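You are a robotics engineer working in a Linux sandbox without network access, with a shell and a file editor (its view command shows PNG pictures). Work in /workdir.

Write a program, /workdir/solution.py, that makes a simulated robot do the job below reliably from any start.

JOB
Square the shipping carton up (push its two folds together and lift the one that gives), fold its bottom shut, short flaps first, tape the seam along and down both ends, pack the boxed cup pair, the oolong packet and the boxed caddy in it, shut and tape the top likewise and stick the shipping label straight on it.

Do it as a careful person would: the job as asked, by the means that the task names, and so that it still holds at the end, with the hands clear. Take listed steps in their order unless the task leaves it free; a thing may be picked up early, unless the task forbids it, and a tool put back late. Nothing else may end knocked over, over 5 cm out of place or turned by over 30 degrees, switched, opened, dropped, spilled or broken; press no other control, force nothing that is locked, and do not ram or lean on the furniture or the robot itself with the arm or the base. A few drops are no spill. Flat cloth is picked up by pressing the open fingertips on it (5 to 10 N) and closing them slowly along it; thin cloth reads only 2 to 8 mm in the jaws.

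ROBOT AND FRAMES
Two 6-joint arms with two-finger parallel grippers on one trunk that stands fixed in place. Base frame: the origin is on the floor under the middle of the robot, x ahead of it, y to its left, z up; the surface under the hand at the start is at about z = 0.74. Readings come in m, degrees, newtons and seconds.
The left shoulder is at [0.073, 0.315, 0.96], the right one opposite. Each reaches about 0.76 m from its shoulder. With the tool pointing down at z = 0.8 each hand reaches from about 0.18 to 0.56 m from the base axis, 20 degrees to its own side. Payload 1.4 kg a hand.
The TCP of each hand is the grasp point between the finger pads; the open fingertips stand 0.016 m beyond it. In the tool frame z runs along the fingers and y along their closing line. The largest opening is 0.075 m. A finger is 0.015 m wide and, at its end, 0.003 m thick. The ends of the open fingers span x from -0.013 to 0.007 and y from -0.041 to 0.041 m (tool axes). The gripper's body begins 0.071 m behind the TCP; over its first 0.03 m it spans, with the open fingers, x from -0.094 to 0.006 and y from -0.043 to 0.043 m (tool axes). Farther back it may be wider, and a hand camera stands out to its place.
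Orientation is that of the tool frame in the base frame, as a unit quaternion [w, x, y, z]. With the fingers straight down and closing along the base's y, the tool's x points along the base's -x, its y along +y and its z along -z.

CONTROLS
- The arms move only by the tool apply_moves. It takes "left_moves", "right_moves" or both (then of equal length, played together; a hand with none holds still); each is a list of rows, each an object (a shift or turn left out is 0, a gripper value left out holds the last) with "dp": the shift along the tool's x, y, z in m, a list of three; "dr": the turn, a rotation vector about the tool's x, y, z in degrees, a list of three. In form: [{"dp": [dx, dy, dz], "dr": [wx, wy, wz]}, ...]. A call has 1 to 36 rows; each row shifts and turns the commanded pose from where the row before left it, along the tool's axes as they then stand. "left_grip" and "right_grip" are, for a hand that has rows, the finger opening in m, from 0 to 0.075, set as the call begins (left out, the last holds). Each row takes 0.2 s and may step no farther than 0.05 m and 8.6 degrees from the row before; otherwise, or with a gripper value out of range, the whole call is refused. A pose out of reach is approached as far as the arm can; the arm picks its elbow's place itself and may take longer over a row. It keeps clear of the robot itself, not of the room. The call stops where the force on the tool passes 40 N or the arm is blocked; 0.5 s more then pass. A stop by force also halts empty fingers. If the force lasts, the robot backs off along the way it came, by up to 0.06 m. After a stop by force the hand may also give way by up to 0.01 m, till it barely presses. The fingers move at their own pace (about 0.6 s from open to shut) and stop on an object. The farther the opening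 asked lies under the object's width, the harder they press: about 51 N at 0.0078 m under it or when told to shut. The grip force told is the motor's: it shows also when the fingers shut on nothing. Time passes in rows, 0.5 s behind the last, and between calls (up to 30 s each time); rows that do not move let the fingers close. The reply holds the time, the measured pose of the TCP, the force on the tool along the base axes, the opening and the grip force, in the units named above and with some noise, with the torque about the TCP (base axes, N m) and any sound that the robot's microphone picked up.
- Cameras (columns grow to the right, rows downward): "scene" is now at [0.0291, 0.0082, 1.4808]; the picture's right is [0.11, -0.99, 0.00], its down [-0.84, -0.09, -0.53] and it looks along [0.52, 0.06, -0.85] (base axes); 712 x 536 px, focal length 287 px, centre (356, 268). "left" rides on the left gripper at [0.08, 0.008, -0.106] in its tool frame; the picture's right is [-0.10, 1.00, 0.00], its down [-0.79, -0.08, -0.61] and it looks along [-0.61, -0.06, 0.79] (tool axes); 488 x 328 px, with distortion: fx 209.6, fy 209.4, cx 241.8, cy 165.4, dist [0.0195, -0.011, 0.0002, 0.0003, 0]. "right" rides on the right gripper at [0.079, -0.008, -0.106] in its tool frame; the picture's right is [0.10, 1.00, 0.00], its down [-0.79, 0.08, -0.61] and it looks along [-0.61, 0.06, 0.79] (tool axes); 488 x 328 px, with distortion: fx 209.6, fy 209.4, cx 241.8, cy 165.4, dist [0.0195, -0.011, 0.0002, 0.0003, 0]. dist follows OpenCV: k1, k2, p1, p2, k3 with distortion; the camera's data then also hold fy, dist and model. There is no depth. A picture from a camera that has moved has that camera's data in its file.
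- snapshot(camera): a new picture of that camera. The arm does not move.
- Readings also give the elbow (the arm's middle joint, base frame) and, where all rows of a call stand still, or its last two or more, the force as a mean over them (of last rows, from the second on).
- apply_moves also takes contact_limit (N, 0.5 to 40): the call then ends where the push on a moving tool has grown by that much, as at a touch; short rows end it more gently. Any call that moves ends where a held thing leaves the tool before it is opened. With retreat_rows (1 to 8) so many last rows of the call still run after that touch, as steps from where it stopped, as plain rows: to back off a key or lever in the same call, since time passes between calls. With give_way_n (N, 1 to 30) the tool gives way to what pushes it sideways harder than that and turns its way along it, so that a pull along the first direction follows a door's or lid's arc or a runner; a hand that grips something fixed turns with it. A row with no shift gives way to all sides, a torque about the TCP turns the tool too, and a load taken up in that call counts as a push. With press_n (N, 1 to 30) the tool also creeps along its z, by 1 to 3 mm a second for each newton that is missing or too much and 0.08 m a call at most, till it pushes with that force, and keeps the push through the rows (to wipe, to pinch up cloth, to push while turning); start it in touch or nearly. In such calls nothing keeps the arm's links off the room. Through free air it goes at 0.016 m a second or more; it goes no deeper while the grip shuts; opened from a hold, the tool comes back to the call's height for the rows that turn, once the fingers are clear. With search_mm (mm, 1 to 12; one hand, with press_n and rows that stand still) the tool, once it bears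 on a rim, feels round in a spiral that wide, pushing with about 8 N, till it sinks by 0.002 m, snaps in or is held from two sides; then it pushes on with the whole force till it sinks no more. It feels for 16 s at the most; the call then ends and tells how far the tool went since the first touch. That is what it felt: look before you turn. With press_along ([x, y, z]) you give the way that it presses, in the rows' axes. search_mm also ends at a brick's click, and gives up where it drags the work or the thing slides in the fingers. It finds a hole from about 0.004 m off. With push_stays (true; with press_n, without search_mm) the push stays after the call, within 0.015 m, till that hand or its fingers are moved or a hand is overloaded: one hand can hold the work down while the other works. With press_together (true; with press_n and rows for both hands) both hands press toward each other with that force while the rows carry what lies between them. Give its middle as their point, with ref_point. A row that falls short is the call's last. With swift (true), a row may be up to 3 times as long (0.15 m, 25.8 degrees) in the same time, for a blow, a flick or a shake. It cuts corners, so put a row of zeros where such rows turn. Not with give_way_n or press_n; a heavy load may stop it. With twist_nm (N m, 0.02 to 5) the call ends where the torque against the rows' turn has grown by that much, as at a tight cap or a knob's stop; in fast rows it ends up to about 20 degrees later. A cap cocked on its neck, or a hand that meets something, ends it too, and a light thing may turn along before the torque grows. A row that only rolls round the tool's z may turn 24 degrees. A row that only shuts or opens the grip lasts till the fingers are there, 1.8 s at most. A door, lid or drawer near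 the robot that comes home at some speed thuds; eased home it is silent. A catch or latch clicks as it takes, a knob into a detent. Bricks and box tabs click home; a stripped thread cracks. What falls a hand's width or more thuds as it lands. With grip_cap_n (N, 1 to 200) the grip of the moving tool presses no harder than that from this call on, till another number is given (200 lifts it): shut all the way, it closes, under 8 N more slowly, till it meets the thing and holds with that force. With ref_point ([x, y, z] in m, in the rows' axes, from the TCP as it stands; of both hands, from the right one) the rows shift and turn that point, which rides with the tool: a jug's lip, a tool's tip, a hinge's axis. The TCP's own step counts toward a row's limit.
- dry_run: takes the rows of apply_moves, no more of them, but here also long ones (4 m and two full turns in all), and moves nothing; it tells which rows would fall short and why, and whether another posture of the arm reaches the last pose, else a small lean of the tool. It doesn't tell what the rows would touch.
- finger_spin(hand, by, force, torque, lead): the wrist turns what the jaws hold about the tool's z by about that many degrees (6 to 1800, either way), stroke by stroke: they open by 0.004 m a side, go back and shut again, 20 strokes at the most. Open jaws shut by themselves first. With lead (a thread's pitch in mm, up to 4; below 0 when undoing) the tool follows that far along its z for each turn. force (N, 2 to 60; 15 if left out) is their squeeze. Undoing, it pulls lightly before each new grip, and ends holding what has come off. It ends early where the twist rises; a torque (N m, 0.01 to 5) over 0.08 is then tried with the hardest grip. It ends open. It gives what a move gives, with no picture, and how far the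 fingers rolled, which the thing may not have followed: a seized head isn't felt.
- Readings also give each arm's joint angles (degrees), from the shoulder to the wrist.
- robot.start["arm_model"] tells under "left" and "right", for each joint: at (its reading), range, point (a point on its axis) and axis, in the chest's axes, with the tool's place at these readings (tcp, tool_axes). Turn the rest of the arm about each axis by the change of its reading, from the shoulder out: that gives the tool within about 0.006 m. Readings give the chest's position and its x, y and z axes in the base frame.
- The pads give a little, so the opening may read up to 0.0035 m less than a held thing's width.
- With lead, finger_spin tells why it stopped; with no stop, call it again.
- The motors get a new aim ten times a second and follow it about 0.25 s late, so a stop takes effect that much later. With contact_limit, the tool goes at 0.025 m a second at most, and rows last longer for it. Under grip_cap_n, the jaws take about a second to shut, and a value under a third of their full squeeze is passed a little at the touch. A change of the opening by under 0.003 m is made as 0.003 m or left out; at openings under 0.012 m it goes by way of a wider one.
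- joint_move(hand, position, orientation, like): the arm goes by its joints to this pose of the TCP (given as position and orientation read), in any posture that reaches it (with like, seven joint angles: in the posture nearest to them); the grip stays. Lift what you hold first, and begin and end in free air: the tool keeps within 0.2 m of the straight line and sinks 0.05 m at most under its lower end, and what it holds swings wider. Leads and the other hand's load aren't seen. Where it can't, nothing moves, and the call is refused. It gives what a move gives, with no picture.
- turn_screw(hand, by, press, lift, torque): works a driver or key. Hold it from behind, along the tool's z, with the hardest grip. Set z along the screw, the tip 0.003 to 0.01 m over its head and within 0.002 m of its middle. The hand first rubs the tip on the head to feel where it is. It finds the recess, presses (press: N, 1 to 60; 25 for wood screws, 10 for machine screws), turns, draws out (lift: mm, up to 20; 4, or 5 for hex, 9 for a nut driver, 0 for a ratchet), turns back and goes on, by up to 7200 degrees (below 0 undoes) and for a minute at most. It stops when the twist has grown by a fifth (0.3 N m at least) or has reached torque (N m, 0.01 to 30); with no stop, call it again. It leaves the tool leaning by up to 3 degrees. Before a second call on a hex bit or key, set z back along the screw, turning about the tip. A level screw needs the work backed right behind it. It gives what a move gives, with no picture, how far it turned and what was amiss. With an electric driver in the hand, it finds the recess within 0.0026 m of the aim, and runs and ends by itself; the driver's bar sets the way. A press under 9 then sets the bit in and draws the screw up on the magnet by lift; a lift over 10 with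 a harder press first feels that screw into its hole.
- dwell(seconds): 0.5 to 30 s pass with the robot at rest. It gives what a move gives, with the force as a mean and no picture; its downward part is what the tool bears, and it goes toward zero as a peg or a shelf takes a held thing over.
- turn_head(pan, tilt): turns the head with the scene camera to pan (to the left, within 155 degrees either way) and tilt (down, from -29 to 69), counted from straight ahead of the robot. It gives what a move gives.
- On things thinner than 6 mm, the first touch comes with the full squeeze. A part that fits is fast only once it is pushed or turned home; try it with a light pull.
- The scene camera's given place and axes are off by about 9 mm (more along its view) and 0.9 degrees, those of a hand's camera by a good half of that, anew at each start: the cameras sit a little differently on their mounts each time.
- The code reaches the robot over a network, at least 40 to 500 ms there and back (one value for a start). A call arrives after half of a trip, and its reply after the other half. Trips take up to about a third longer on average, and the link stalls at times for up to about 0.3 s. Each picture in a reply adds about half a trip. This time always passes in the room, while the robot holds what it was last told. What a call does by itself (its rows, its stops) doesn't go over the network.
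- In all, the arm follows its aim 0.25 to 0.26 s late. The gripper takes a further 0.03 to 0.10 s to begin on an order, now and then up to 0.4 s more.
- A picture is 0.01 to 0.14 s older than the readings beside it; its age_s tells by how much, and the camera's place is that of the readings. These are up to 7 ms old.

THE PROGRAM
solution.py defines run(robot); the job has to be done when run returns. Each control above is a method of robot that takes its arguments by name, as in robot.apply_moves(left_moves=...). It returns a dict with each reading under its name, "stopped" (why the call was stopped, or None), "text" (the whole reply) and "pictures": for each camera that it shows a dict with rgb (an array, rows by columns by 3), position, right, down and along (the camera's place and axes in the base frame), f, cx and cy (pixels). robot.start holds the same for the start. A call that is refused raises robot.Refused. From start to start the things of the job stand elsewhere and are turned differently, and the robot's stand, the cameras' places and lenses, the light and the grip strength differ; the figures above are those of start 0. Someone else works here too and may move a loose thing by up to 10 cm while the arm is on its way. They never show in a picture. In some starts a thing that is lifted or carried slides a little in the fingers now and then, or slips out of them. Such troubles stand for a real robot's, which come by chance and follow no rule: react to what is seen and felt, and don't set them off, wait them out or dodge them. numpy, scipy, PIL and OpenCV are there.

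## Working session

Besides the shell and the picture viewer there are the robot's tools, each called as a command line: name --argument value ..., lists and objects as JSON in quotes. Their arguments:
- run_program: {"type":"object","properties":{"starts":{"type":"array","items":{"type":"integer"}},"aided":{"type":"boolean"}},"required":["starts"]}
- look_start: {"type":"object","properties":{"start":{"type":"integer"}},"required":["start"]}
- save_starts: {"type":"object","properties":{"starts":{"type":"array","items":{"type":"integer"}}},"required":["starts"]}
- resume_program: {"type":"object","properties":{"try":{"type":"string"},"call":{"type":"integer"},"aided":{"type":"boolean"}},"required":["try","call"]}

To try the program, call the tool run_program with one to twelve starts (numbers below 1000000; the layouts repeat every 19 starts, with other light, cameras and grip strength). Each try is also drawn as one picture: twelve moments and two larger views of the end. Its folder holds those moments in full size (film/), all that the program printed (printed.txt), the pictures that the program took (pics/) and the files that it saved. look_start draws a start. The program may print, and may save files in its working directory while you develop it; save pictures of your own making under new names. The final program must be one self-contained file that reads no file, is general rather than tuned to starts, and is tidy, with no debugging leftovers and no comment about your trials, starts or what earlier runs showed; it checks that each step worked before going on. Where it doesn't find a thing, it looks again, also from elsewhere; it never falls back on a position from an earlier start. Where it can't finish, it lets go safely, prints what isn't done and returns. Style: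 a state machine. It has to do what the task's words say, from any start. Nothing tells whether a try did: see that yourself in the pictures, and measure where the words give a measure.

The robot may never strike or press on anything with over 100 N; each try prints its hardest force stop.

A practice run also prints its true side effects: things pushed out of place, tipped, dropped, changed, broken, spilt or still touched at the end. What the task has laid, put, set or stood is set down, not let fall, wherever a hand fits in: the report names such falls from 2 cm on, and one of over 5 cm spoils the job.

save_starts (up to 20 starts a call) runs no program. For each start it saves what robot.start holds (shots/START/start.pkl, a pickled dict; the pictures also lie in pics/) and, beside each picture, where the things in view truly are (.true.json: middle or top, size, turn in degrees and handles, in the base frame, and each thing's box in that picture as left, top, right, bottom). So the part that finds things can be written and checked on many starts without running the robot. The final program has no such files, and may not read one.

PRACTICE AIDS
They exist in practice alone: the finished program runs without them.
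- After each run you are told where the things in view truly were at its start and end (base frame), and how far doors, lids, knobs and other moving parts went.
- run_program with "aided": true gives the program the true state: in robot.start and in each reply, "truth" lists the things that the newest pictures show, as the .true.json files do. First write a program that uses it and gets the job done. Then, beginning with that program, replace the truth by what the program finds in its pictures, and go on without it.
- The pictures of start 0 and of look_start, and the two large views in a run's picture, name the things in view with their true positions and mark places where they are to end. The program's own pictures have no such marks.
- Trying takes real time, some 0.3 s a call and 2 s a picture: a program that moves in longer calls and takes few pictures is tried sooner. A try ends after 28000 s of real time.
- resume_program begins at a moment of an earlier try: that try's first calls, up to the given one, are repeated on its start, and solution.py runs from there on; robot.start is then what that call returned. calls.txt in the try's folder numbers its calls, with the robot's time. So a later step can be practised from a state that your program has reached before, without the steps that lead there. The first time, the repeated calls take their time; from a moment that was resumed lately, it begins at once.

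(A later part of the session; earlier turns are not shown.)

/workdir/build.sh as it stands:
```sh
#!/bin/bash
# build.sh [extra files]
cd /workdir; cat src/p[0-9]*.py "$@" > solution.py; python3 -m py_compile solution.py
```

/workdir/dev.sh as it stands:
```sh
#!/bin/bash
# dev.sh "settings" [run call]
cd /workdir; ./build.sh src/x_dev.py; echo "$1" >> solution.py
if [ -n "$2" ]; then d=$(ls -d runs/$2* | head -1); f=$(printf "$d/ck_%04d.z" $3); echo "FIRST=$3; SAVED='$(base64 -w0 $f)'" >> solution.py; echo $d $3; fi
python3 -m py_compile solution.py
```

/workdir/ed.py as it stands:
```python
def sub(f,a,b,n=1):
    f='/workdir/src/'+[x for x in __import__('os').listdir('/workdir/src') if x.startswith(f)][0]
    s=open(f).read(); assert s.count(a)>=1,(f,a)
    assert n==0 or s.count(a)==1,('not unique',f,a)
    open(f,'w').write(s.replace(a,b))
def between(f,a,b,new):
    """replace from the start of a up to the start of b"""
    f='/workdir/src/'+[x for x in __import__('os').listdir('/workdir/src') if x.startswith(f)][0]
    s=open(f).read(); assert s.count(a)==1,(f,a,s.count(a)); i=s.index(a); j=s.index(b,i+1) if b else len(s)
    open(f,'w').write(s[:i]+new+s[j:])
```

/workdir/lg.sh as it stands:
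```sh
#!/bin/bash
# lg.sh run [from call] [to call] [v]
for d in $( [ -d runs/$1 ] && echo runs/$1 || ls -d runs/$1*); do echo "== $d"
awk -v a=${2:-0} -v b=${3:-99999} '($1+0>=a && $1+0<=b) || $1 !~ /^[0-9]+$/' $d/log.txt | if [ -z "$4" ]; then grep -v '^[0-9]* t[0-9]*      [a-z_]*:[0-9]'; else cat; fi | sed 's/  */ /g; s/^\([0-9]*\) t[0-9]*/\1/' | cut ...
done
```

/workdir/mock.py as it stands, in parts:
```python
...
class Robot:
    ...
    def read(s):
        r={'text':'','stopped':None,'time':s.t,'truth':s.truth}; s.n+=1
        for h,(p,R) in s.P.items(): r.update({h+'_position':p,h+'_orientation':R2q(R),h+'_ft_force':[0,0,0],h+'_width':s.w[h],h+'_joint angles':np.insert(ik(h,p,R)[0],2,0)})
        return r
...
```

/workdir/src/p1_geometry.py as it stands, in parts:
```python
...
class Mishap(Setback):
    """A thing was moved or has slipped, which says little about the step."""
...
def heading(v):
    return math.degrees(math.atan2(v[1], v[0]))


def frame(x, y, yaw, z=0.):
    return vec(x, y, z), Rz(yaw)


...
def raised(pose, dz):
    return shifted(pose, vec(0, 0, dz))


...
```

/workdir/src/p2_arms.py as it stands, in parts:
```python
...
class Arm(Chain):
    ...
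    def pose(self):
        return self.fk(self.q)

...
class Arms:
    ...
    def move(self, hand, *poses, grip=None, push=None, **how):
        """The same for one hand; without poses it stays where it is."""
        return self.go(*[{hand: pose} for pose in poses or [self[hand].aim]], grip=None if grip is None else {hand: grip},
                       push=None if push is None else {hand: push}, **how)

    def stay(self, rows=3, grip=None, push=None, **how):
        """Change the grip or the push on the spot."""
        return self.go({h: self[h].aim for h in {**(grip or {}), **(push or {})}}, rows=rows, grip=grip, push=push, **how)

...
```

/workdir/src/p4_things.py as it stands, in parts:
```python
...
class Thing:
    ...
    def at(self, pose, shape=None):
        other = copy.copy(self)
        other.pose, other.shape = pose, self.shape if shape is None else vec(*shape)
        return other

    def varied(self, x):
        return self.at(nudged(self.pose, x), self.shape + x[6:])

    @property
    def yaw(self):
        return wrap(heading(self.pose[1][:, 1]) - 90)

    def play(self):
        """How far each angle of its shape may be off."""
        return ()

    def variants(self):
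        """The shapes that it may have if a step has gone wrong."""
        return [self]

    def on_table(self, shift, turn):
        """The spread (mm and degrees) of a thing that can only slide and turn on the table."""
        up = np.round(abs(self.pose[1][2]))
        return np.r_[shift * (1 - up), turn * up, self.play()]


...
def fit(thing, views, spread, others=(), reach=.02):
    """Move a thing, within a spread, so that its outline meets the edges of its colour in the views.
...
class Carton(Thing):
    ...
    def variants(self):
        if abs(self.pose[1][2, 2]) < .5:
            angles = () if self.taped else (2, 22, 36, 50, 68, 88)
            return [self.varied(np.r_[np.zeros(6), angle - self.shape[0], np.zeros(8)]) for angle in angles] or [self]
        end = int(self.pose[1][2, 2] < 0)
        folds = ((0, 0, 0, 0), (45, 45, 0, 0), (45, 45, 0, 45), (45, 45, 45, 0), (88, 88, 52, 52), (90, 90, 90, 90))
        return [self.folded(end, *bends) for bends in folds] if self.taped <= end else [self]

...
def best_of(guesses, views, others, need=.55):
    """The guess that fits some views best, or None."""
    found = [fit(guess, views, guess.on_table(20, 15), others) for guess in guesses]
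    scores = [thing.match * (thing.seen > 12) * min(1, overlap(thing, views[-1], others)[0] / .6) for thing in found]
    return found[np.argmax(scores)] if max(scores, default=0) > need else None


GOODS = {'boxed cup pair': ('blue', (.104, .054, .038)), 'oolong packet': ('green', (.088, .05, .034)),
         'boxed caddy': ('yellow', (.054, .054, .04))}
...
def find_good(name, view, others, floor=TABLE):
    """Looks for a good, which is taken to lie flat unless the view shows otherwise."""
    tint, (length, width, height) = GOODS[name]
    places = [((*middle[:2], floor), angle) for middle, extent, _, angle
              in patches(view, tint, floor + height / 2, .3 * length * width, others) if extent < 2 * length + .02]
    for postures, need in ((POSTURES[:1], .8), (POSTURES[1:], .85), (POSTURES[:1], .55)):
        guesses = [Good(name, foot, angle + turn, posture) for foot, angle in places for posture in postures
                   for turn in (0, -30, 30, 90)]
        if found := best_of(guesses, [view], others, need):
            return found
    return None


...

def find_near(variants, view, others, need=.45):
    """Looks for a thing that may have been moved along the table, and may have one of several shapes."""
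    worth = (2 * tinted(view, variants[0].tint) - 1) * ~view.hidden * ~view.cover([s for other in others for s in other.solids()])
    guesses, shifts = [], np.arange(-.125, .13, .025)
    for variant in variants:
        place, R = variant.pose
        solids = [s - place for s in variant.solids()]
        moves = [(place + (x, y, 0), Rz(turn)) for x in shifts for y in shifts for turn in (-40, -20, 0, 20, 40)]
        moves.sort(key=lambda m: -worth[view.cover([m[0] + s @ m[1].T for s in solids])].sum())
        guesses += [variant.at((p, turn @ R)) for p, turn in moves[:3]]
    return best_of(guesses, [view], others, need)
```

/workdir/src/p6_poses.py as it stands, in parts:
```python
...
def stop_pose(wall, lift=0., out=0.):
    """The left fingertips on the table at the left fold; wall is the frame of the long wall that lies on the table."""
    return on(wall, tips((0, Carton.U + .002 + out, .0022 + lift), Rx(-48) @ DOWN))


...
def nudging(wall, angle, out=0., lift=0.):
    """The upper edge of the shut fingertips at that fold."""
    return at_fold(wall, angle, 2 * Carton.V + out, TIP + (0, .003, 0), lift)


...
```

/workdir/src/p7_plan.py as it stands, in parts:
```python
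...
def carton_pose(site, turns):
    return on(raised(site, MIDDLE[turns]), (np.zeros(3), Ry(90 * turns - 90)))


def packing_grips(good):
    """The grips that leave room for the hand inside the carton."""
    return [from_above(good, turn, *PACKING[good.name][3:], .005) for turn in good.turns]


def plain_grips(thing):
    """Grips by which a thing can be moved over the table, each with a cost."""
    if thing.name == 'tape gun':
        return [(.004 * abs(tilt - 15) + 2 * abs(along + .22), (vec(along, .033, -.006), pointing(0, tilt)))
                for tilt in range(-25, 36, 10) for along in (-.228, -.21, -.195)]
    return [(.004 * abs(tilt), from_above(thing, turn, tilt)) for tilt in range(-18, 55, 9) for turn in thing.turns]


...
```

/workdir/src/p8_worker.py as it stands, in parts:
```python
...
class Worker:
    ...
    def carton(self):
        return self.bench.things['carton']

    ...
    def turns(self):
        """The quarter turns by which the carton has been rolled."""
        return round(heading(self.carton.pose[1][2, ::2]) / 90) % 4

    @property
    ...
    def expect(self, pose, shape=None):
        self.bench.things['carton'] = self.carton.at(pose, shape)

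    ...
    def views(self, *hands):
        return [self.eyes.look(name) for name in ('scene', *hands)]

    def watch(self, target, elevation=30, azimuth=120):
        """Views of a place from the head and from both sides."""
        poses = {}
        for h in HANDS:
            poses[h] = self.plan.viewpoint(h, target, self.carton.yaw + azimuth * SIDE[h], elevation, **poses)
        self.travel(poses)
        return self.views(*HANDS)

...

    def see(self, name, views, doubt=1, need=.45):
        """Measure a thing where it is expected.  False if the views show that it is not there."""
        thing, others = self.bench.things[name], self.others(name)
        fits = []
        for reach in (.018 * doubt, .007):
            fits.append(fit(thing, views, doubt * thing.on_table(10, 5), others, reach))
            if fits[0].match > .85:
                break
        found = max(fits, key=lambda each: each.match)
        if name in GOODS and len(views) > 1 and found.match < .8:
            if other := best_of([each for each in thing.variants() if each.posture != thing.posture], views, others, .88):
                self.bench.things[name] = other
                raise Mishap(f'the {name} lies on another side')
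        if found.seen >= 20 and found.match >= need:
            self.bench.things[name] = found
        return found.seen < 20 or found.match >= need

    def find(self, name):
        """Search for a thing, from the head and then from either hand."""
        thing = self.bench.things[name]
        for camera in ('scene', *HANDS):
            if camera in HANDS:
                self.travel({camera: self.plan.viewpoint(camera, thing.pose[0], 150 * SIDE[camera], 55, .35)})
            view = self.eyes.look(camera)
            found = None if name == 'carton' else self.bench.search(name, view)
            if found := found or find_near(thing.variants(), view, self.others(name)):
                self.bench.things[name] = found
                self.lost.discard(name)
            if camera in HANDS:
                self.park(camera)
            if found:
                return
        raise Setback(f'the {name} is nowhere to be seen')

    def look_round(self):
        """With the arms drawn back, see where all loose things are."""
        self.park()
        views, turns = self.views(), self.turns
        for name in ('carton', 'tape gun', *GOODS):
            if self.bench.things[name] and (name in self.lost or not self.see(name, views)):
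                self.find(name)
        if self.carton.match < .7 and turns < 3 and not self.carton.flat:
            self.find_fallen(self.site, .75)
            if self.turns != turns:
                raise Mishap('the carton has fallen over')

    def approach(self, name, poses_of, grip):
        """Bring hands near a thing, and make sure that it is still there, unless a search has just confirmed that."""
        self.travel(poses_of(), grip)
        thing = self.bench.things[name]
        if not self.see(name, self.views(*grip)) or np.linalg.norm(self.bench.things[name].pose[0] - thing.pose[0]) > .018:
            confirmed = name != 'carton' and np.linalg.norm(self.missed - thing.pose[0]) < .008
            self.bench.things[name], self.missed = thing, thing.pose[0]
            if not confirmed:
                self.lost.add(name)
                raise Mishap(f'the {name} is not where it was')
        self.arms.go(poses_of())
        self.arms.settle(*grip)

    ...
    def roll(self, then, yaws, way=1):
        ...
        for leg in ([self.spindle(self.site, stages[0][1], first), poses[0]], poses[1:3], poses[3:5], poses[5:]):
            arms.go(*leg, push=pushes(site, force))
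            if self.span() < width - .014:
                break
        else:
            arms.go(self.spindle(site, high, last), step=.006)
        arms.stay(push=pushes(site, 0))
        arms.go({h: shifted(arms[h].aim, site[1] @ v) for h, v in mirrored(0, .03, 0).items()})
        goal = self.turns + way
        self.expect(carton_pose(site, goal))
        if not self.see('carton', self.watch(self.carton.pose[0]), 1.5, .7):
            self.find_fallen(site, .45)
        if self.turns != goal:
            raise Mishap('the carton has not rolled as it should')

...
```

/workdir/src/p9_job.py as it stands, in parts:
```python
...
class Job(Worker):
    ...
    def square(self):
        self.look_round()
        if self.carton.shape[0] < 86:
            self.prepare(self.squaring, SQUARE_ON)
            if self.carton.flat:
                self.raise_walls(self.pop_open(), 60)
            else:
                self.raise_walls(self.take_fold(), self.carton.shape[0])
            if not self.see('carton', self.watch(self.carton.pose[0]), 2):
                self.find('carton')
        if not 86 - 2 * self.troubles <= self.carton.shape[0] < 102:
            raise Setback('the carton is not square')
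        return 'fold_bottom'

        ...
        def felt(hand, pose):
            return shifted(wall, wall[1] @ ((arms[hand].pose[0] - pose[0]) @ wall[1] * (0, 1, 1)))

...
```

resume_program --try "085_start57" --call 137 --aided true

```text
start 57: the program ran to its end; ended at 373 s after 47 calls; force stops 0; side effects: none; picture: runs/088_start57/film.png
truly, at the start (base frame, m): shipping carton middle [0.422, 0.078, 0.742], turned -93.0 degrees; boxed cup pair middle [0.329, 0.247, 0.759], turned 157.0 degrees; shipping carton inside top [0.38, 0.08, 0.813], turned -93.0 degrees; oolong packet middle [0.51, 0.299, 0.757], turned -54.0 degrees; boxed caddy middle [0.57, 0.409, 0.76], turned 164.0 degrees; shipping label middle [0.629, -0.315, 0.815], turned -88.0 degrees; shipping carton back bottom flap middle [0.331, -0.058, 0.751], turned to 0.0 degrees (shut 90.0, open 0.0); shipping carton back wall middle [0.415, -0.062, 0.751], turned to 178.0 degrees (shut 90.0, open 0.0); shipping carton left bottom flap middle [0.343, 0.112, 0.748], turned to 0.0 degrees (shut 90.0, open 0.0); shipping carton front bottom flap middle [0.338, 0.082, 0.742], turned to 0.0 degrees (shut 90.0, open 0.0); shipping carton left wall middle [0.423, 0.108, 0.748], turned to 2.0 degrees (shut 90.0, open 0.0); shipping carton back top flap middle [0.499, -0.066, 0.751], turned to 0.0 degrees (shut 90.0, open 0.0); shipping carton left top flap middle [0.503, 0.104, 0.748], turned to 0.0 degrees (shut 90.0, open 0.0); shipping carton front top flap middle [0.505, 0.074, 0.742], turned to 0.0 degrees (shut 90.0, open 0.0); red tape gun middle [0.426, -0.277, 0.769], turned 4.0 degrees; millstone lid middle [0.345, 0.51, 0.752], turned 90.0 degrees
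truly, at the end (base frame, m): shipping carton middle [0.397, 0.173, 0.742], turned -80.0 degrees; boxed cup pair middle [0.476, 0.441, 0.759], turned 150.0 degrees; shipping carton inside top [0.355, 0.166, 0.813], turned -80.0 degrees; oolong packet middle [0.295, 0.342, 0.757], turned -88.0 degrees; boxed caddy middle [0.57, 0.409, 0.76], turned 164.0 degrees; shipping label middle [0.629, -0.315, 0.815], turned -88.0 degrees; shipping carton left bottom flap middle [0.302, 0.257, 0.814], turned to -0.0 degrees (shut 90.0, open 0.0); tasting cup middle [0.24, -0.5, 0.754], turned 90.0 degrees; tasting cup middle [0.32, -0.5, 0.754], turned 90.0 degrees; shipping carton left wall middle [0.38, 0.271, 0.814], turned to 87.4 degrees (shut 90.0, open 0.0); tasting cup middle [0.24, -0.58, 0.754], turned 90.0 degrees; red tape gun middle [0.369, -0.29, 0.769], turned -50.0 degrees; shipping carton back bottom flap middle [0.315, 0.153, 0.885], turned to 0.0 degrees (shut 90.0, open 0.0); millstone lid middle [0.345, 0.51, 0.752], turned 90.0 degrees; tasting cup middle [0.32, -0.58, 0.754], turned 90.0 degrees; tasting cup middle [0.4, -0.5, 0.754], turned 90.0 degrees
truly, parts that move: shipping carton back bottom flap turns from 90 (shut) to 0 (open) degrees: 0 at the start, 0 to 0 on the way, 0 at the end; shipping carton back wall turns from 90 (shut) to 0 (open) degrees: 178 at the start, 45 to 178 on the way, 92.6 at the end; shipping carton left bottom flap turns from 90 (shut) to 0 (open) degrees: 0 at the start, 0 to 0 on the way, -0 at the end; shipping carton front bottom flap turns from 90 (shut) to 0 (open) degrees: 0 at the start, 0 to 0.3 on the way, 0.3 at the end; shipping carton left wall turns from 90 (shut) to 0 (open) degrees: 2 at the start,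 2 to 135 on the way, 87.4 at the end; shipping carton back top flap turns from 90 (shut) to 0 (open) degrees: 0 at the start, 0 to 0 on the way, 0 at the end; shipping carton left top flap turns from 90 (shut) to 0 (open) degrees: 0 at the start, 0 to 1.8 on the way, 1 at the end; shipping carton front top flap turns from 90 (shut) to 0 (open) degrees: 0 at the start, 0 to 0 on the way, 0 at the end
folding the bottom:
```

```bash
cd /workdir && ./lg.sh 088 138 170 v | cut -c1-190; grep CHECK runs/085_start70/log.txt | head -20 | tr '\n' ';'; grep CHECK runs/085_start63/log.txt | head -8 | tr '\n' ';'
```

```text
== runs/088_start57
138 square:2237 
138 CHECK square 0 square:2237
139 look_round:1809/square 
140 see look_round:1812/square m0.96 n163 moved [1 1 0] carton at [421 86 746] 9 [2 0 0 0 0 0 0 0 0] | err [-0 -0 -0] true [? 0 ? ? ? ? ? ? ?] tilt 0
141 prepare:2051/square 
141 CHECK square 0 prepare:2051/square
142 look_round:1809/prepare 
143 see look_round:1812/prepare m0.96 n163 moved [0 0 0] carton at [421 86 746] 9 [2 0 0 0 0 0 0 0 0] | err [-0 -0 -0] true [? 0 ? ? ? ? ? ? ?] tilt 0
143 READY squaring [421 86 0] 9 ease 1.1
144 approach:1821/meet_folds l[389 272 777] e[2 1 -1] [0 -1 -0] F[-3 -2 1] w0 r[452 -107 782] e[2 2 -2] [-1 -0 0] F[-3 -1 1] w0
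147 see approach:1823/meet_folds m0.97 n359 moved [-0 -0 0] carton at [421 85 746] 9 [2 0 0 0 0 0 0 0 0] | err [-0 -1 -0] yaw -0.2 true [2 0 0 0 0 0 ? 0 0] tilt 0
148 approach:1829/meet_folds r[448 -108 779] e[-2 1 -6] [-0 0 0] F[2 -0 -0] w0
149 approach:1830/meet_folds l[383 270 778] e[-4 -0 -0] [-0 1 -0] F[0 1 0] w0 r[447 -112 783] e[-3 -3 -1] [-1 1 -0] F[3 0 -2] w0
150 meet_folds:2273/pop_open l[385 270 753] e[-2 -0 -0] [-0 0 -0] F[-1 -2 1] w0 r[452 -111 764] e[2 -2 4] [-0 -1 -0] F[-4 0 0] w0
151 meet_folds:2274/pop_open l[387 271 751] e[-0 1 -2] [0 -0 -0] F[-1 2 8] w0
152 meet_folds:2277/pop_open l[387 271 751] e[-0 1 -2] [0 -0 -0] F[-2 -0 8] w0 r[450 -103 762] e[1 -2 3] [-0 -0 -0] F[3 -1 -1] w0
153 meet_folds:2281/pop_open l[387 272 751] e[0 2 -2] [0 -0 -0] F[-2 1 9] w0 r[451 -114 759] e[0 -4 3] [-0 0 -0] F[-3 -0 2] w0
154 meet_folds:2282/pop_open l[387 272 750] e[-0 2 -3] [0 -0 -0] F[-1 1 8] w0 r[447 -95 755] e[-0 -4 -1] [-0 1 -0] F[3 -1 -2] w0
155 meet_folds:2283/pop_open l[387 271 751] e[-0 0 -2] [0 -0 -0] F[-2 4 8] w0 r[444 -90 756] e[-3 1 1] [0 1 -0] F[5 -4 -2] w0
156 meet_folds:2281/pop_open l[387 270 751] e[-0 0 -2] [-0 -0 -0] F[-3 5 10] w0 r[450 -112 763] e[-1 -2 5] [1 1 -0] F[-2 1 1] w0
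157 meet_folds:2282/pop_open l[387 270 751] e[-0 0 -2] [-0 -0 -0] F[-2 5 8] w0 r[446 -91 759] e[-1 -0 1] [1 1 -0] F[4 -1 -1] w0
158 meet_folds:2283/pop_open l[387 270 751] e[-0 0 -2] [-0 -0 -0] F[-2 4 9] w0 r[445 -89 760] e[-2 2 2] [1 1 -0] F[2 -5 -2] w0
159 meet_folds:2281/pop_open l[386 270 751] e[-1 0 -2] [-0 -0 -0] F[-3 5 9] w0 r[455 -113 765] e[4 -3 8] [1 0 -1] F[-2 -0 1] w0
160 meet_folds:2282/pop_open l[387 271 751] e[-0 1 -2] [-0 -0 -0] F[-3 4 9] w0 r[447 -93 759] e[-0 -2 2] [1 1 -0] F[3 0 -2] w0
161 meet_folds:2283/pop_open l[387 271 751] e[-0 1 -2] [-0 -0 -0] F[-3 4 9] w0 r[445 -90 759] e[-2 2 3] [1 1 -0] F[4 -4 -1] w0
162 squeeze:2253/lift l[387 269 751] e[-0 -2 0] [-0 -0 -0] F[-2 5 10] w0 r[443 -88 775] e[-3 -0 1] [1 1 -0] F[4 -9 -1] w0
163 squeeze:2253/lift l[386 269 751] e[-1 -2 1] [-1 -0 -0] F[-4 9 9] w0 r[442 -86 775] e[-4 2 2] [1 2 0] F[5 -12 -1] w0
164 squeeze:2253/lift l[386 269 752] e[-0 -2 1] [-1 -0 -0] F[-4 12 10] w0 r[442 -85 779] e[-4 3 3] [1 1 -0] F[6 -15 -1] w0
165 squeeze:2253/lift l[386 269 751] e[-1 -2 0] [-1 0 -0] F[-4 10 11] w0 r[443 -83 790] e[-4 2 2] [1 1 0] F[4 -13 -0] w0
166 squeeze:2253/lift l[386 269 751] e[-1 -2 0] [-1 0 -0] F[-3 7 9] w0 r[441 -78 808] e[-4 1 1] [1 1 0] F[4 -10 0] w0
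167 squeeze:2253/lift l[387 270 751] e[0 -1 0] [-1 -0 -0] F[-4 7 10] w0 r[439 -61 839] e[-4 7 10] [3 1 1] F[0 -7 0] w0
168 squeeze:2253/lift l[387 270 751] e[-0 -1 -0] [-0 0 -0] F[-2 2 9] w0 r[436 -45 858] e[-4 3 4] [2 1 0] F[1 -3 -1] w0
169 squeeze:2253/lift l[387 271 750] e[-0 -0 -0] [-0 0 -0] F[-1 2 9] w0 r[434 -17 879] e[-1 2 2] [1 0 0] F[1 -3 1] w0
170 squeeze:2253/raise_walls l[386 272 750] e[-1 1 -1] [-0 0 -0] F[-0 1 8] w0 r[425 22 884] e[-3 1 1] [1 1 0] F[1 -1 0] w35
53 t172 CHECK square 0 square:2167;56 t175 CHECK square 0 prepare:1981/square;132 t309 CHECK square 0 drag:1897/move_aside;170 t375 CHECK square 0 prepare:1981/square;228 t478 CHECK fold_bottom 0 prepare:1981/roll;274 t565 CHECK fold_bottom 1 prepare:1981/fold_flaps;325 t676 CHECK tape_bottom 1 prepare:1981/tape_seam;345 t726 CHECK tape_bottom 1 prepare:1981/tape_seam;355 t752 CHECK tape_bottom 1 prepare:1981/tape_seam;388 t809 CHECK tape_bottom 1 prepare:1981/tape_seam;399 t838 CHECK tape_bottom 1 prepare:1981/tape_seam;410 t866 CHECK tape_bottom 1 prepare:1981/tape_seam;421 t894 CHECK tape_bottom 1 prepare:1981/tape_seam;432 t922 CHECK tape_bottom 1 prepare:1981/tape_seam;443 t950 CHECK tape_bottom 1 prepare:1981/tape_seam;454 t978 CHECK tape_bottom 1 prepare:1981/tape_seam;465 t1007 CHECK tape_bottom 1 prepare:1981/tape_seam;476 t1034 CHECK tape_bottom 1 prepare:1981/tape_seam;487 t1063 CHECK tape_bottom 1 prepare:1981/tape_seam;498 t1090 CHECK tape_bottom 1 prepare:1981/tape_seam;53 t180 CHECK square 0 square:2167;56 t184 CHECK square 0 prepare:1981/square;136 t346 CHECK square 0 prepare:1981/square;175 t423 CHECK fold_bottom 0 prepare:1981/roll;235 t534 CHECK fold_bottom 0 prepare:1981/roll;259 t585 CHECK fold_bottom 1 prepare:1981/fold_flaps;269 t609 CHECK fold_bottom 1 prepare:1981/fold_flaps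;280 t636 CHECK fold_bottom 1 prepare:1981/fold_flaps;
```

```bash
cd /workdir && cat > tmp/e.py <<'E'
from ed import *
between('p9', "        gap, off = (arms['left'].pose[0] - stop_pose(wall)[0])", "        return {'left': felt(", '''        gap = (arms['left'].pose[0] - stop_pose(wall)[0]) @ wall[1][:, 1]
        goal, off = nudging(wall, 2, -gap - .001, higher), 0
        for _ in range(5):
            arms.move('right', raised(nudging(wall, 2, .013, higher), -off), push=np.zeros(3), rows=2)
            arms.move('right', raised(goal, -off), step=.0025)
            arms.stay(rows=4, push={'left': wall[1] @ (0, -3, -7), 'right': wall[1] @ (0, 6, .5)})
            error = arms['right'].pose[0][2] - goal[0][2]
            off += error
            if abs(error) < .002:
                break
''')
E
PYTHONPATH=. python3 tmp/e.py; ./dev.sh "MAX_SETBACKS=3; STOP='s.state==\"fold_top\"'" 085_start70 325
```

```text
runs/085_start70 325
```

resume_program --try "085_start70" --call 325 --aided true

```text
start 70: the program ran to its end; ended at 1256 s after 297 calls; force stops 0; side effects: none; picture: runs/089_start70/film.png
truly, at the start (base frame, m): boxed cup pair middle [0.307, 0.403, 0.759], turned -68.0 degrees; shipping carton inside top [0.272, 0.033, 0.813], turned -90.0 degrees; oolong packet middle [0.216, 0.206, 0.757], turned -74.0 degrees; boxed caddy middle [0.419, 0.283, 0.76], turned 53.0 degrees; shipping label middle [0.537, -0.267, 0.815], turned -90.0 degrees; infuser basket middle [0.235, 0.6, 0.758], turned 90.0 degrees; crank handle middle [0.235, 0.679, 0.77], turned 90.0 degrees; millstone lid middle [0.245, 0.51, 0.752], turned 90.0 degrees; shipping carton front bottom flap middle [0.23, 0.033, 0.742], turned to 0.0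 degrees (shut 90.0, open 0.0); shipping carton left bottom flap middle [0.234, 0.063, 0.748], turned to 0.0 degrees (shut 90.0, open 0.0); millstone bowl middle [0.375, 0.524, 0.771], turned -30.0 degrees; shipping carton back bottom flap middle [0.23, -0.107, 0.751], turned to 0.0 degrees (shut 90.0, open 0.0); shipping carton left wall middle [0.314, 0.063, 0.748], turned to 2.0 degrees (shut 90.0, open 0.0); shipping carton back wall middle [0.313, -0.107, 0.751], turned to 178.0 degrees (shut 90.0, open 0.0); parts holder middle [0.235, 0.725, 0.757], turned -90.0 degrees; brewer base middle [0.365, 0.705, 0.749], turned -90.0 degrees
truly, at the end (base frame, m): shipping carton middle [0.428, 0.079, 0.79], turned -99.0 degrees; boxed cup pair middle [0.362, 0.131, 0.766], turned -100.0 degrees; shipping carton inside top [0.357, 0.09, 0.748], turned -99.0 degrees; oolong packet middle [0.365, 0.132, 0.802], turned -99.0 degrees; boxed caddy middle [0.346, 0.029, 0.767], turned -9.0 degrees; shipping label middle [0.537, -0.267, 0.815], turned -90.0 degrees; tasting cup middle [0.14, -0.5, 0.754], turned 90.0 degrees; tasting cup middle [0.22, -0.5, 0.754], turned 90.0 degrees; millstone lid middle [0.245, 0.51, 0.752], turned 90.0 degrees; tasting cup middle [0.3, -0.5, 0.754], turned 90.0 degrees; red tape gun middle [0.341, -0.342, 0.769], turned -50.0 degrees; tasting cup middle [0.14, -0.58, 0.754], turned 90.0 degrees; tasting cup middle [0.22, -0.58, 0.754], turned 90.0 degrees; infuser basket middle [0.235, 0.6, 0.758], turned 90.0 degrees; millstone bowl middle [0.375, 0.524, 0.771], turned -30.0 degrees; shipping carton left top flap middle [0.373, 0.19, 0.87], turned to 0.7 degrees (shut 90.0, open 0.0)
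truly, parts that move: shipping carton front bottom flap turns from 90 (shut) to 0 (open) degrees: 0 at the start, 0 to 90.3 on the way, 90 at the end; shipping carton left bottom flap turns from 90 (shut) to 0 (open) degrees: 0 at the start, 0 to 104.8 on the way, 89.7 at the end; shipping carton back bottom flap turns from 90 (shut) to 0 (open) degrees: 0 at the start, 0 to 90.3 on the way, 89.9 at the end; shipping carton left wall turns from 90 (shut) to 0 (open) degrees: 2 at the start, 2 to 135 on the way, 89.9 at the end; shipping carton back wall turns from 90 (shut) to 0 (open) degrees: 178 at the start, 45 to 178 on the way, 90.1 at the end; shipping carton left top flap turns from 90 (shut) to 0 (open) degrees: 0 at the start, 0 to 1.5 on the way, 0.7 at the end; shipping carton front top flap turns from 90 (shut) to 0 (open) degrees: 0 at the start, -4 to 5.5 on the way, 0.2 at the end; shipping carton back top flap turns from 90 (shut) to 0 (open) degrees: 0 at the start, 0 to 9 on the way, 1.2 at the end
packing: the oolong packet lies on another side
folding the top:
```

```bash
cd /workdir && ./lg.sh 089 | cut -c1-190 | grep -vE "heard: rip|CHECK|see look_round.*carton"; ./dev.sh "MAX_SETBACKS=3; STOP='s.state==\"tape_bottom\"'" 085_start63 259
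```

```text
== runs/089_start70
328 slide to [390 -140 0] 55
332 see approach:1823/slide m0.92 n374 moved [0 0 0] carton at [348 51 860] -10 [88 88 84 52 53 0 0 -6 3] | err [-1 -1 1] yaw 0.5 true [88 88 88 50 52 1 -0 1 2] tilt 90
348 READY taping [388 -140 0] 54 ease 1.1
351 see approach:1823/take m0.77 n174 moved [-0 1 0] tape gun at [393 -481 769] -50 | err [-1 1 0] [-1 2 0] yaw 0 tilt 0
359 hold take:1877/tape_seam m0.47 n116 w22 [1 1 4] [0 2 0] tape gun at [395 -480 798] -50 | err [-2 1 3] [-1 1 5] yaw 0 tilt 0
363 see approach:1823/tape_seam m0.75 n267 moved [-0 -0 0] carton at [388 -140 860] 54 [90 88 81 50 51 1 -0 -4 7] | err [-1 -1 1] yaw -0.1 true [90 87 87 50 50 1 -0 ? 1] tilt 90
370 see tape_seam:2510/tape_bottom m1.00 n76 moved [-2 1 0] carton at [386 -140 860] 54 [90 90 90 90 90 2 -1 -4 8] | err [-2 0 1] yaw -0.0 true [90 90 90 90 90 1 -0 ? 2] tilt 90
373 hold tape_seam:2511/tape_bottom m0.80 n197 w22 [1 -1 -4] [0 -2 1] tape gun at [508 -229 904] -125 | err [-2 -0 3] [-2 -1 2] yaw 42 tilt 87
402 >> tape_seam:2534/tape_bottom heard: snap
410 hold put:1889/tape_seam m0.48 n103 w22 [-1 0 4] [0 2 -0] tape gun at [395 -481 796] -49 | err [-1 2 3] [-2 1 6] yaw 0 tilt 1
417 see put:1899/tape_seam m0.79 n163 moved [5 -4 0] tape gun at [397 -485 769] -50 | err [-2 2 0] [-2 2 0] yaw 0 tilt 0
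421 see check_tape:2549/tape_seam m0.95 n394 moved [0 1 0] carton at [387 -139 860] 54 [90 90 90 89 91 2 0 -0 1] | err [-2 -0 1] yaw -0.1 true [90 90 90 90 90 1 -0 ? 0] tilt 90
421 tape ###################
421 tape #########
421 tape 
425 see check_tape:2549/tape_seam m0.93 n784 moved [0 -0 0] carton at [387 -140 860] 54 [91 84 90 88 89 1 0 -0 1] | err [-2 -1 1] yaw -0.0 true [90 90 90 90 90 1 -0 2 0] tilt 90
425 tape ###################
425 tape #########
425 tape 
429 slide to [345 10 0] 0
433 see approach:1823/slide m0.81 n397 moved [1 -1 0] carton at [390 -140 860] 54 [90 84 90 88 89 -1 0 -6 1] | err [1 -2 1] yaw -0.1 true [90 90 90 90 90 1 -0 ? 0] tilt 90
448 READY lambda [345 10 0] 0 ease 1.3
448 carry boxed caddy to [300 420 760] -150
451 see approach:1823/take m0.99 n90 moved [-1 0 0] boxed caddy at [382 302 760] -30 | err [-1 0 0] yaw 0 tilt 0
459 hold take:1877/carry m1.00 n70 w54 [-1 0 0] [-1 -0 -0] boxed caddy at [380 301 792] -30 | err [-1 -1 1] yaw -0 tilt 0
462 hold put:1889/carry m0.98 n66 w54 [0 -0 -1] [0 0 0] boxed caddy at [300 420 790] -150 | err [-1 -0 -0] yaw 0 tilt 1
469 see put:1899/carry m1.00 n83 moved [-2 -2 0] boxed caddy at [298 418 760] -150 | err [-1 -0 0] yaw -0 tilt 0
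473 see approach:1823/roll m0.91 n464 moved [-0 0 0] carton at [345 10 860] 0 [90 84 90 88 89 -1 -1 2 2] | err [-1 -1 1] yaw -0.1 true [90 90 90 90 90 1 -0 ? 0] tilt 90
489 see roll:2122/pack m0.88 n473 moved [4 -1 0] carton at [379 39 814] 1 [90 84 90 88 89 1 1 3 0] | err [1 -1 0] yaw -0.0 true [90 90 90 90 90 1 -0 1 0] tilt 180
492 READY lambda [379 40 0] 1 ease 1.3
496 see approach:1823/roll m0.89 n419 moved [-1 -0 -0] carton at [379 39 814] 1 [90 84 90 88 89 1 1 2 -0] | err [0 -1 0] yaw -0.1 true [90 90 90 90 90 1 -0 1 0] tilt 180
512 see roll:2122/pack m0.87 n475 moved [4 -0 0] carton at [364 85 790] -9 [90 84 90 88 89 2 2 1 1] | err [-1 -1 0] yaw -0.1 true [90 90 90 90 90 1 -0 1 0] tilt 90
515 READY packing [364 85 0] -9 ease 1.0
518 see approach:1823/take m1.00 n106 moved [-0 -1 0] boxed cup pair at [439 418 759] 120 | err [-1 -1 0] yaw -1 tilt 0
526 hold take:1877/pack_good m1.00 n78 w54 [0 1 0] [-0 -0 0] boxed cup pair at [436 418 785] 121 | err [-2 -0 1] yaw -0 tilt 1
529 hold pack_good:2625/pack m0.99 n78 w54 [0 0 1] [-1 -0 -1] boxed cup pair at [368 124 940] 80 | err [-2 -1 -0] yaw -0 tilt 1
531 see pack_good:2626/pack m0.94 n266 moved [0 2 0] carton at [364 87 790] -9 [90 84 90 88 89 3 5 1 1] | err [-0 1 0] yaw -0.0 true [90 90 ? 90 90 1 -0 1 0] tilt 90
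537 overlap boxed cup pair 0.66 0.86
540 READY packing [364 85 0] -9 ease 1.0
543 SETBACK pack the oolong packet lies on another side
550 READY packing [364 85 0] -9 ease 1.0
550 carry oolong packet to [417 360 769] 90
553 see approach:1823/take m0.95 n85 moved [-0 -1 0] oolong packet at [235 309 765] 130 | err [-0 -2 0] yaw 0 tilt 90
561 hold take:1877/carry m0.99 n67 w34 [0 -3 -1] [1 4 -1] oolong packet at [234 310 796] 129 | err [-0 -2 -2] yaw -2 tilt 90
564 hold put:1889/carry m1.00 n49 w34 [-1 -0 -4] [-0 3 0] oolong packet at [415 359 795] 89 | err [2 -3 -2] yaw -1 tilt 139
571 see put:1899/carry m1.00 n65 moved [1 -3 0] oolong packet at [401 357 757] 89 | err [0 -2 0] yaw -0 tilt 180
574 READY packing [364 85 0] -9 ease 1.0
577 see approach:1823/take m1.00 n91 moved [-1 -1 0] oolong packet at [400 357 757] 90 | err [-0 -1 0] yaw -0 tilt 180
585 hold take:1877/pack_good m1.00 n67 w49 [1 0 -1] [-0 -2 -0] oolong packet at [399 357 787] 89 | err [-1 -2 -0] yaw -1 tilt 180
588 hold pack_good:2625/pack m1.00 n81 w49 [1 0 0] [-1 -1 -1] oolong packet at [366 125 942] 81 | err [-4 -2 -1] yaw -1 tilt 178
590 see pack_good:2626/pack m0.91 n310 moved [1 3 0] carton at [364 87 790] -9 [90 84 90 88 89 3 3 1 2] | err [-0 1 0] yaw -0.0 true [90 90 ? 90 90 1 -0 1 0] tilt 90
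596 overlap oolong packet 0.92 1.00
599 READY packing [364 85 0] -9 ease 1.0
602 see approach:1823/take m1.00 n79 moved [0 -1 0] boxed caddy at [298 418 760] -150 | err [-0 -1 0] yaw -0 tilt 0
610 hold take:1877/pack_good m1.00 n68 w54 [0 -4 -1] [1 -2 -0] boxed caddy at [296 419 791] -151 | err [-2 -1 -0] yaw -1 tilt 0
613 hold pack_good:2625/pack m0.94 n77 w54 [-3 -1 4] [0 0 1] boxed caddy at [349 24 947] -9 | err [-3 -2 3] yaw -0 tilt 3
615 see pack_good:2626/pack m0.96 n268 moved [-0 -1 0] carton at [363 84 790] -9 [90 84 90 88 89 1 2 1 2] | err [-1 -2 0] yaw 0.4 true [90 ? 90 90 90 1 -0 1 0] tilt 90
621 overlap boxed caddy 0.90 0.77
622 END
runs/085_start63 259
```

resume_program --try "085_start63" --call 259 --aided true

```text
start 63: the program ran to its end; ended at 866 s after 117 calls; force stops 0; side effects: none; picture: runs/090_start63/film.png
truly, at the start (base frame, m): shipping carton middle [0.329, -0.032, 0.742], turned -94.0 degrees; boxed cup pair middle [0.3, 0.202, 0.759], turned -160.0 degrees; shipping carton inside top [0.287, -0.029, 0.813], turned -94.0 degrees; oolong packet middle [0.421, 0.125, 0.757], turned 171.0 degrees; boxed caddy middle [0.463, 0.236, 0.76], turned 9.0 degrees; shipping label middle [0.581, -0.43, 0.815], turned -91.0 degrees; shipping carton back wall middle [0.318, -0.172, 0.751], turned to 178.0 degrees (shut 90.0, open 0.0); shipping carton back bottom flap middle [0.235, -0.165, 0.751], turned to 0.0 degrees (shut 90.0, open 0.0); shipping carton back top flap middle [0.402, -0.178, 0.751], turned to 0.0 degrees (shut 90.0, open 0.0); shipping carton left wall middle [0.332, -0.002, 0.748], turned to 2.0 degrees (shut 90.0, open 0.0); shipping carton front bottom flap middle [0.246, -0.026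, 0.742], turned to 0.0 degrees (shut 90.0, open 0.0); shipping carton left bottom flap middle [0.252, 0.004, 0.748], turned to 0.0 degrees (shut 90.0, open 0.0); shipping carton front top flap middle [0.413, -0.039, 0.742], turned to 0.0 degrees (shut 90.0, open 0.0); shipping carton left top flap middle [0.411, -0.009, 0.748], turned to 0.0 degrees (shut 90.0, open 0.0); millstone bowl middle [0.425, 0.424, 0.771], turned -30.0 degrees; millstone lid middle [0.295, 0.41, 0.752], turned 90.0 degrees
truly, at the end (base frame, m): shipping carton middle [0.409, 0.063, 0.885], turned -92.0 degrees; boxed cup pair middle [0.51, 0.333, 0.759], turned -60.0 degrees; oolong packet middle [0.268, 0.298, 0.757], turned 120.0 degrees; boxed caddy middle [0.428, 0.296, 0.76], turned 180.0 degrees; shipping label middle [0.582, -0.43, 0.822], turned -91.0 degrees; shipping carton right top flap middle [0.326, -0.041, 0.814], turned to -0.0 degrees (shut 90.0, open 0.0); shipping carton front top flap middle [0.325, 0.066, 0.885], turned to 0.1 degrees (shut 90.0, open 0.0); shipping carton left top flap middle [0.332, 0.162, 0.813], turned to 0.9 degrees (shut 90.0, open 0.0); shipping carton right wall middle [0.406, -0.043, 0.814], turned to 86.0 degrees (shut 90.0, open 0.0); shipping carton left wall middle [0.412, 0.16, 0.813], turned to 86.0 degrees (shut 90.0, open 0.0); shipping carton right bottom flap middle [0.485, -0.046, 0.814], turned to 0.0 degrees (shut 90.0, open 0.0); shipping carton front bottom flap middle [0.492, 0.061, 0.885], turned to 0.5 degrees (shut 90.0, open 0.0); shipping carton left bottom flap middle [0.492, 0.158, 0.814], turned to -0.0 degrees (shut 90.0, open 0.0); carton leaflet middle [0.588, -0.035, 0.886], turned -92.0 degrees; shipping carton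 back top flap middle [0.325, 0.056, 0.742], turned to 1.1 degrees (shut 90.0, open 0.0); shipping carton back wall middle [0.409, 0.054, 0.742], turned to 94.0 degrees (shut 90.0, open 0.0)
truly, parts that move: shipping carton back wall turns from 90 (shut) to 0 (open) degrees: 178 at the start, 45 to 178 on the way, 94 at the end; shipping carton back bottom flap turns from 90 (shut) to 0 (open) degrees: 0 at the start, -0.4 to 0 on the way, -0.4 at the end; shipping carton back top flap turns from 90 (shut) to 0 (open) degrees: 0 at the start, 0 to 9.8 on the way, 1.1 at the end; shipping carton left wall turns from 90 (shut) to 0 (open) degrees: 2 at the start, 2 to 135 on the way, 86 at the end; shipping carton front bottom flap turns from 90 (shut) to 0 (open) degrees: 0 at the start, 0 to 0.6 on the way, 0.5 at the end; shipping carton left bottom flap turns from 90 (shut) to 0 (open) degrees: 0 at the start, 0 to 0 on the way, -0 at the end; shipping carton front top flap turns from 90 (shut) to 0 (open) degrees: 0 at the start, 0 to 0.1 on the way, 0.1 at the end; shipping carton left top flap turns from 90 (shut) to 0 (open) degrees: 0 at the start, 0 to 1.9 on the way, 0.9 at the end
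folding the bottom: the carton is not where it was
folding the bottom: the carton is not where it was
folding the bottom: the carton is not where it was
folding the bottom: the carton is not where it was
folding the bottom: the carton is not where it was
folding the bottom: the carton is not where it was
folding the bottom: the carton is not where it was
folding the bottom: the carton is not where it was
folding the bottom: the carton is not where it was
folding the bottom: the carton is not where it was
folding the bottom: the carton is not where it was
```

```bash
cd /workdir && ./lg.sh 090 | cut -c1-190 | grep -vE "heard: rip|CHECK"
```

```text
== runs/090_start63
262 see look_round:1812/prepare m0.75 n146 moved [-1 -0 0] carton at [357 64 860] -1 [90 -0 6 -10 -1 3 -4 -3 -1] | err [-80 1 11] true [86 ? ? ? ? 1 ? ? ?] tilt 180
262 READY folding [357 64 0] -1 ease 1.1
266 MISS approach:1823/fold_flaps m0.37 n311 moved [0 0 0] carton at [357 64 860] -1 [90 -0 6 -10 -1 3 -4 -3 -1] | err [-44 2 47] yaw 0.0 true [86 -0 0 ? 0 1 -0 1 0] tilt 180
266 SETBACK fold_bottom the carton is not where it was
273 found carton at [360 62 860] -1 [89 45 45 -6 -0 2 -3 -3 -4] | err [-77 1 11] true [86 ? ? ? ? 1 ? ? ?] tilt 180
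273 READY folding [360 62 0] -1 ease 1.2
277 MISS approach:1823/fold_flaps m0.38 n354 moved [0 0 0] carton at [360 62 860] -1 [89 45 45 -6 -0 2 -3 -3 -4] | err [-41 1 47] yaw 0.5 true [86 -0 0 ? 0 1 -0 1 0] tilt 180
277 SETBACK fold_bottom the carton is not where it was
284 found carton at [361 62 860] -1 [89 45 45 -6 -0 1 -3 -3 -5] | err [-76 0 11] true [86 ? ? ? ? 1 ? ? ?] tilt 180
284 READY folding [361 62 0] -1 ease 1.2
288 MISS approach:1823/fold_flaps m0.38 n356 moved [0 0 0] carton at [361 62 860] -1 [89 45 45 -6 -0 1 -3 -3 -5] | err [-40 1 47] yaw 0.6 true [86 -0 0 ? 0 1 -0 1 0] tilt 180
288 SETBACK fold_bottom the carton is not where it was
295 found carton at [362 62 860] -1 [89 45 45 -5 -0 -0 -3 -3 -5] | err [-75 0 11] true [86 ? ? ? ? 1 ? ? ?] tilt 180
295 READY folding [362 62 0] -1 ease 1.2
299 MISS approach:1823/fold_flaps m0.40 n344 moved [0 0 0] carton at [362 62 860] -1 [89 45 45 -5 -0 -0 -3 -3 -5] | err [-39 1 47] yaw 0.6 true [86 -0 0 ? 0 1 -0 1 0] tilt 180
299 SETBACK fold_bottom the carton is not where it was
306 found carton at [362 62 860] -1 [89 45 45 -5 -0 -1 -3 -3 -6] | err [-75 0 11] true [86 ? ? ? ? 1 ? ? ?] tilt 180
306 READY folding [362 62 0] -1 ease 1.2
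310 MISS approach:1823/fold_flaps m0.40 n341 moved [0 0 0] carton at [362 62 860] -1 [89 45 45 -5 -0 -1 -3 -3 -6] | err [-39 1 47] yaw 0.5 true [86 -0 0 ? 0 1 -0 1 0] tilt 180
310 SETBACK fold_bottom the carton is not where it was
317 found carton at [362 62 860] -1 [89 45 45 -5 -0 -1 -4 -3 -6] | err [-75 0 11] true [86 ? ? ? ? 1 ? ? ?] tilt 180
317 READY folding [362 62 0] -1 ease 1.2
321 MISS approach:1823/fold_flaps m0.40 n343 moved [0 0 0] carton at [362 62 860] -1 [89 45 45 -5 -0 -1 -4 -3 -6] | err [-38 1 47] yaw 0.6 true [86 -0 0 ? 0 1 -0 1 0] tilt 180
321 SETBACK fold_bottom the carton is not where it was
328 found carton at [363 62 860] -1 [89 45 45 -4 -0 -1 -4 -3 -6] | err [-74 0 11] true [86 ? ? ? ? 1 ? ? ?] tilt 180
328 READY folding [363 62 0] -1 ease 1.2
332 MISS approach:1823/fold_flaps m0.40 n345 moved [0 0 0] carton at [363 62 860] -1 [89 45 45 -4 -0 -1 -4 -3 -6] | err [-38 1 47] yaw 0.6 true [86 -0 0 ? 0 1 -0 1 0] tilt 180
332 SETBACK fold_bottom the carton is not where it was
339 found carton at [363 62 860] -1 [89 45 45 -4 -0 -2 -4 -3 -6] | err [-74 0 11] true [86 ? ? ? ? 1 ? ? ?] tilt 180
339 READY folding [363 62 0] -1 ease 1.2
343 MISS approach:1823/fold_flaps m0.40 n345 moved [0 0 0] carton at [363 62 860] -1 [89 45 45 -4 -0 -2 -4 -3 -6] | err [-38 1 47] yaw 0.5 true [86 -0 0 ? 0 1 -0 1 0] tilt 180
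343 SETBACK fold_bottom the carton is not where it was
350 found carton at [363 62 860] -1 [89 45 45 -4 -0 -2 -4 -3 -6] | err [-74 0 11] true [86 ? ? ? ? 1 ? ? ?] tilt 180
350 READY folding [363 62 0] -1 ease 1.2
354 MISS approach:1823/fold_flaps m0.39 n346 moved [0 0 0] carton at [363 62 860] -1 [89 45 45 -4 -0 -2 -4 -3 -6] | err [-38 1 47] yaw 0.5 true [86 -0 0 ? 0 1 -0 1 0] tilt 180
354 SETBACK fold_bottom the carton is not where it was
361 found carton at [363 62 860] -1 [89 45 45 -4 -0 -2 -4 -3 -7] | err [-74 0 11] true [86 ? ? ? ? 1 ? ? ?] tilt 180
361 READY folding [363 62 0] -1 ease 1.2
365 MISS approach:1823/fold_flaps m0.40 n343 moved [0 0 0] carton at [363 62 860] -1 [89 45 45 -4 -0 -2 -4 -3 -7] | err [-37 1 47] yaw 0.5 true [86 -0 0 ? 0 1 -0 1 0] tilt 180
365 SETBACK fold_bottom the carton is not where it was
372 found carton at [363 62 860] -1 [89 45 45 -4 -0 -2 -4 -3 -7] | err [-74 0 11] true [86 ? ? ? ? 1 ? ? ?] tilt 180
372 READY folding [363 62 0] -1 ease 1.2
376 MISS approach:1823/fold_flaps m0.40 n346 moved [0 0 0] carton at [363 62 860] -1 [89 45 45 -4 -0 -2 -4 -3 -7] | err [-37 1 47] yaw 0.5 true [86 -0 0 ? 0 1 -0 1 0] tilt 180
376 SETBACK fold_bottom the carton is not where it was
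376 END
```

```bash
cd /workdir && cat > tmp/e.py <<'E'
from ed import *
between('p8', "    def see(self", "    def find(self", '''    def see(self, name, views, doubt=1):
        """Measure a thing where it is expected.  False if the views show that it is not there."""
        thing, fits = self.bench.things[name], []
        for reach in (.018 * doubt, .007):
            fits.append(fit(thing, views, doubt * thing.on_table(10, 5), self.others(name), reach))
            if fits[0].match > .85:
                break
        found = max(fits, key=lambda each: each.match)
        if found.seen < 20:
            return True
        if len(views) > 1 and found.match < (.8 if name in GOODS else .65) and (other := self.overturned(name, views)):
            self.bench.things[name] = other
            raise Mishap(f'the {name} lies on another side')
        if found.match >= .45:
            self.bench.things[name] = found
        return found.match >= .45

    def overturned(self, name, views):
        """A thing as the views show it if it has fallen over, or None.  An open tube shears toward flat as it falls."""
        thing, others = self.bench.things[name], self.others(name)
        if name in GOODS:
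            return best_of([each for each in thing.variants() if each.posture != thing.posture], views, others, .88)
        if name != 'carton' or thing.flat or self.packed:
            return None
        shape = np.r_[78 if thing.limp else 90, thing.shape[1:]]
        found = find_near([thing.at(carton_pose(self.site, turns), shape) for turns in range(3 if thing.limp else 4)
                           if turns != thing.turns], views, others, .75)
        if found and found.limp and found.turns != 1 and found.shape[0] > 90:
            site = frame(*found.pose[0][:2], found.yaw)
            return found.at(carton_pose(site, 2 - found.turns), np.r_[180 - found.shape[0], np.zeros(8)])
        return found

''')
sub('p8', "found or find_near(thing.variants(), view, self.others(name))", "found or find_near(thing.variants(), [view], self.others(name))")
sub('p8', '''        views, turns = self.views(), self.turns
''', '''        views = self.views()
''')
between('p8', "        if self.carton.match < .7 and turns < 3", "\n    def approach(", "")
between('p8', "        goal = self.turns + way\n", None, '''        self.expect(carton_pose(site, self.turns + way))
        if not self.see('carton', self.watch(self.carton.pose[0]), 1.5):
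            self.lost.add('carton')
''')
sub('p8', '''        """The quarter turns by which the carton has been rolled."""
        return round(heading(self.carton.pose[1][2, ::2]) / 90) % 4
''', '''        return self.carton.turns
''')
sub('p4', '''    @property
    def flat(self):''', '''    @property
    def turns(self):
        """The quarter turns by which it has been rolled."""
        return round(heading(self.pose[1][2, ::2]) / 90) % 4

    @property
    def flat(self):''')
sub('p4', '''def find_near(variants, view, others, need=.45):
    """Looks for a thing that may have been moved along the table, and may have one of several shapes."""
''', '''def find_near(variants, views, others, need=.45):
    """Looks for a thing that may have been moved along the table, and may have one of several shapes."""
    view = views[0]
''')
sub('p4', "best_of(guesses, [view], others, need)\n\n", "best_of(guesses, views, others, need)\n\n") if 0 else 0
s=open('src/p4_things.py').read(); i=s.rindex("best_of(guesses, [view], others, need)"); open('src/p4_things.py','w').write(s[:i]+"best_of(guesses, views, others, need)\n")
sub('p4', '''    @property
    def turns(self):
        """The headings of the hand''', '''    @property
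    def grip_turns(self):
        """The headings of the hand''')
sub('p7', "good.turns", "good.grip_turns", 0)
sub('p7', "thing.turns", "thing.grip_turns", 0)
sub('p9', '''            if not self.see('carton', self.watch(self.carton.pose[0]), 2):''', '''            if not self.see('carton', self.watch(self.carton.pose[0]), 2):''')
E
PYTHONPATH=. python3 tmp/e.py; tail -14 src/p4*; ./dev.sh "MAX_SETBACKS=3; STOP='s.state==\"tape_bottom\"'" 085_start63 259
```

```text
def find_near(variants, views, others, need=.45):
    """Looks for a thing that may have been moved along the table, and may have one of several shapes."""
    view = views[0]
    worth = (2 * tinted(view, variants[0].tint) - 1) * ~view.hidden * ~view.cover([s for other in others for s in other.solids()])
    guesses, shifts = [], np.arange(-.125, .13, .025)
    for variant in variants:
        place, R = variant.pose
        solids = [s - place for s in variant.solids()]
        moves = [(place + (x, y, 0), Rz(turn)) for x in shifts for y in shifts for turn in (-40, -20, 0, 20, 40)]
        moves.sort(key=lambda m: -worth[view.cover([m[0] + s @ m[1].T for s in solids])].sum())
        guesses += [variant.at((p, turn @ R)) for p, turn in moves[:3]]
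    return best_of(guesses, views, others, need)
runs/085_start63 259
```

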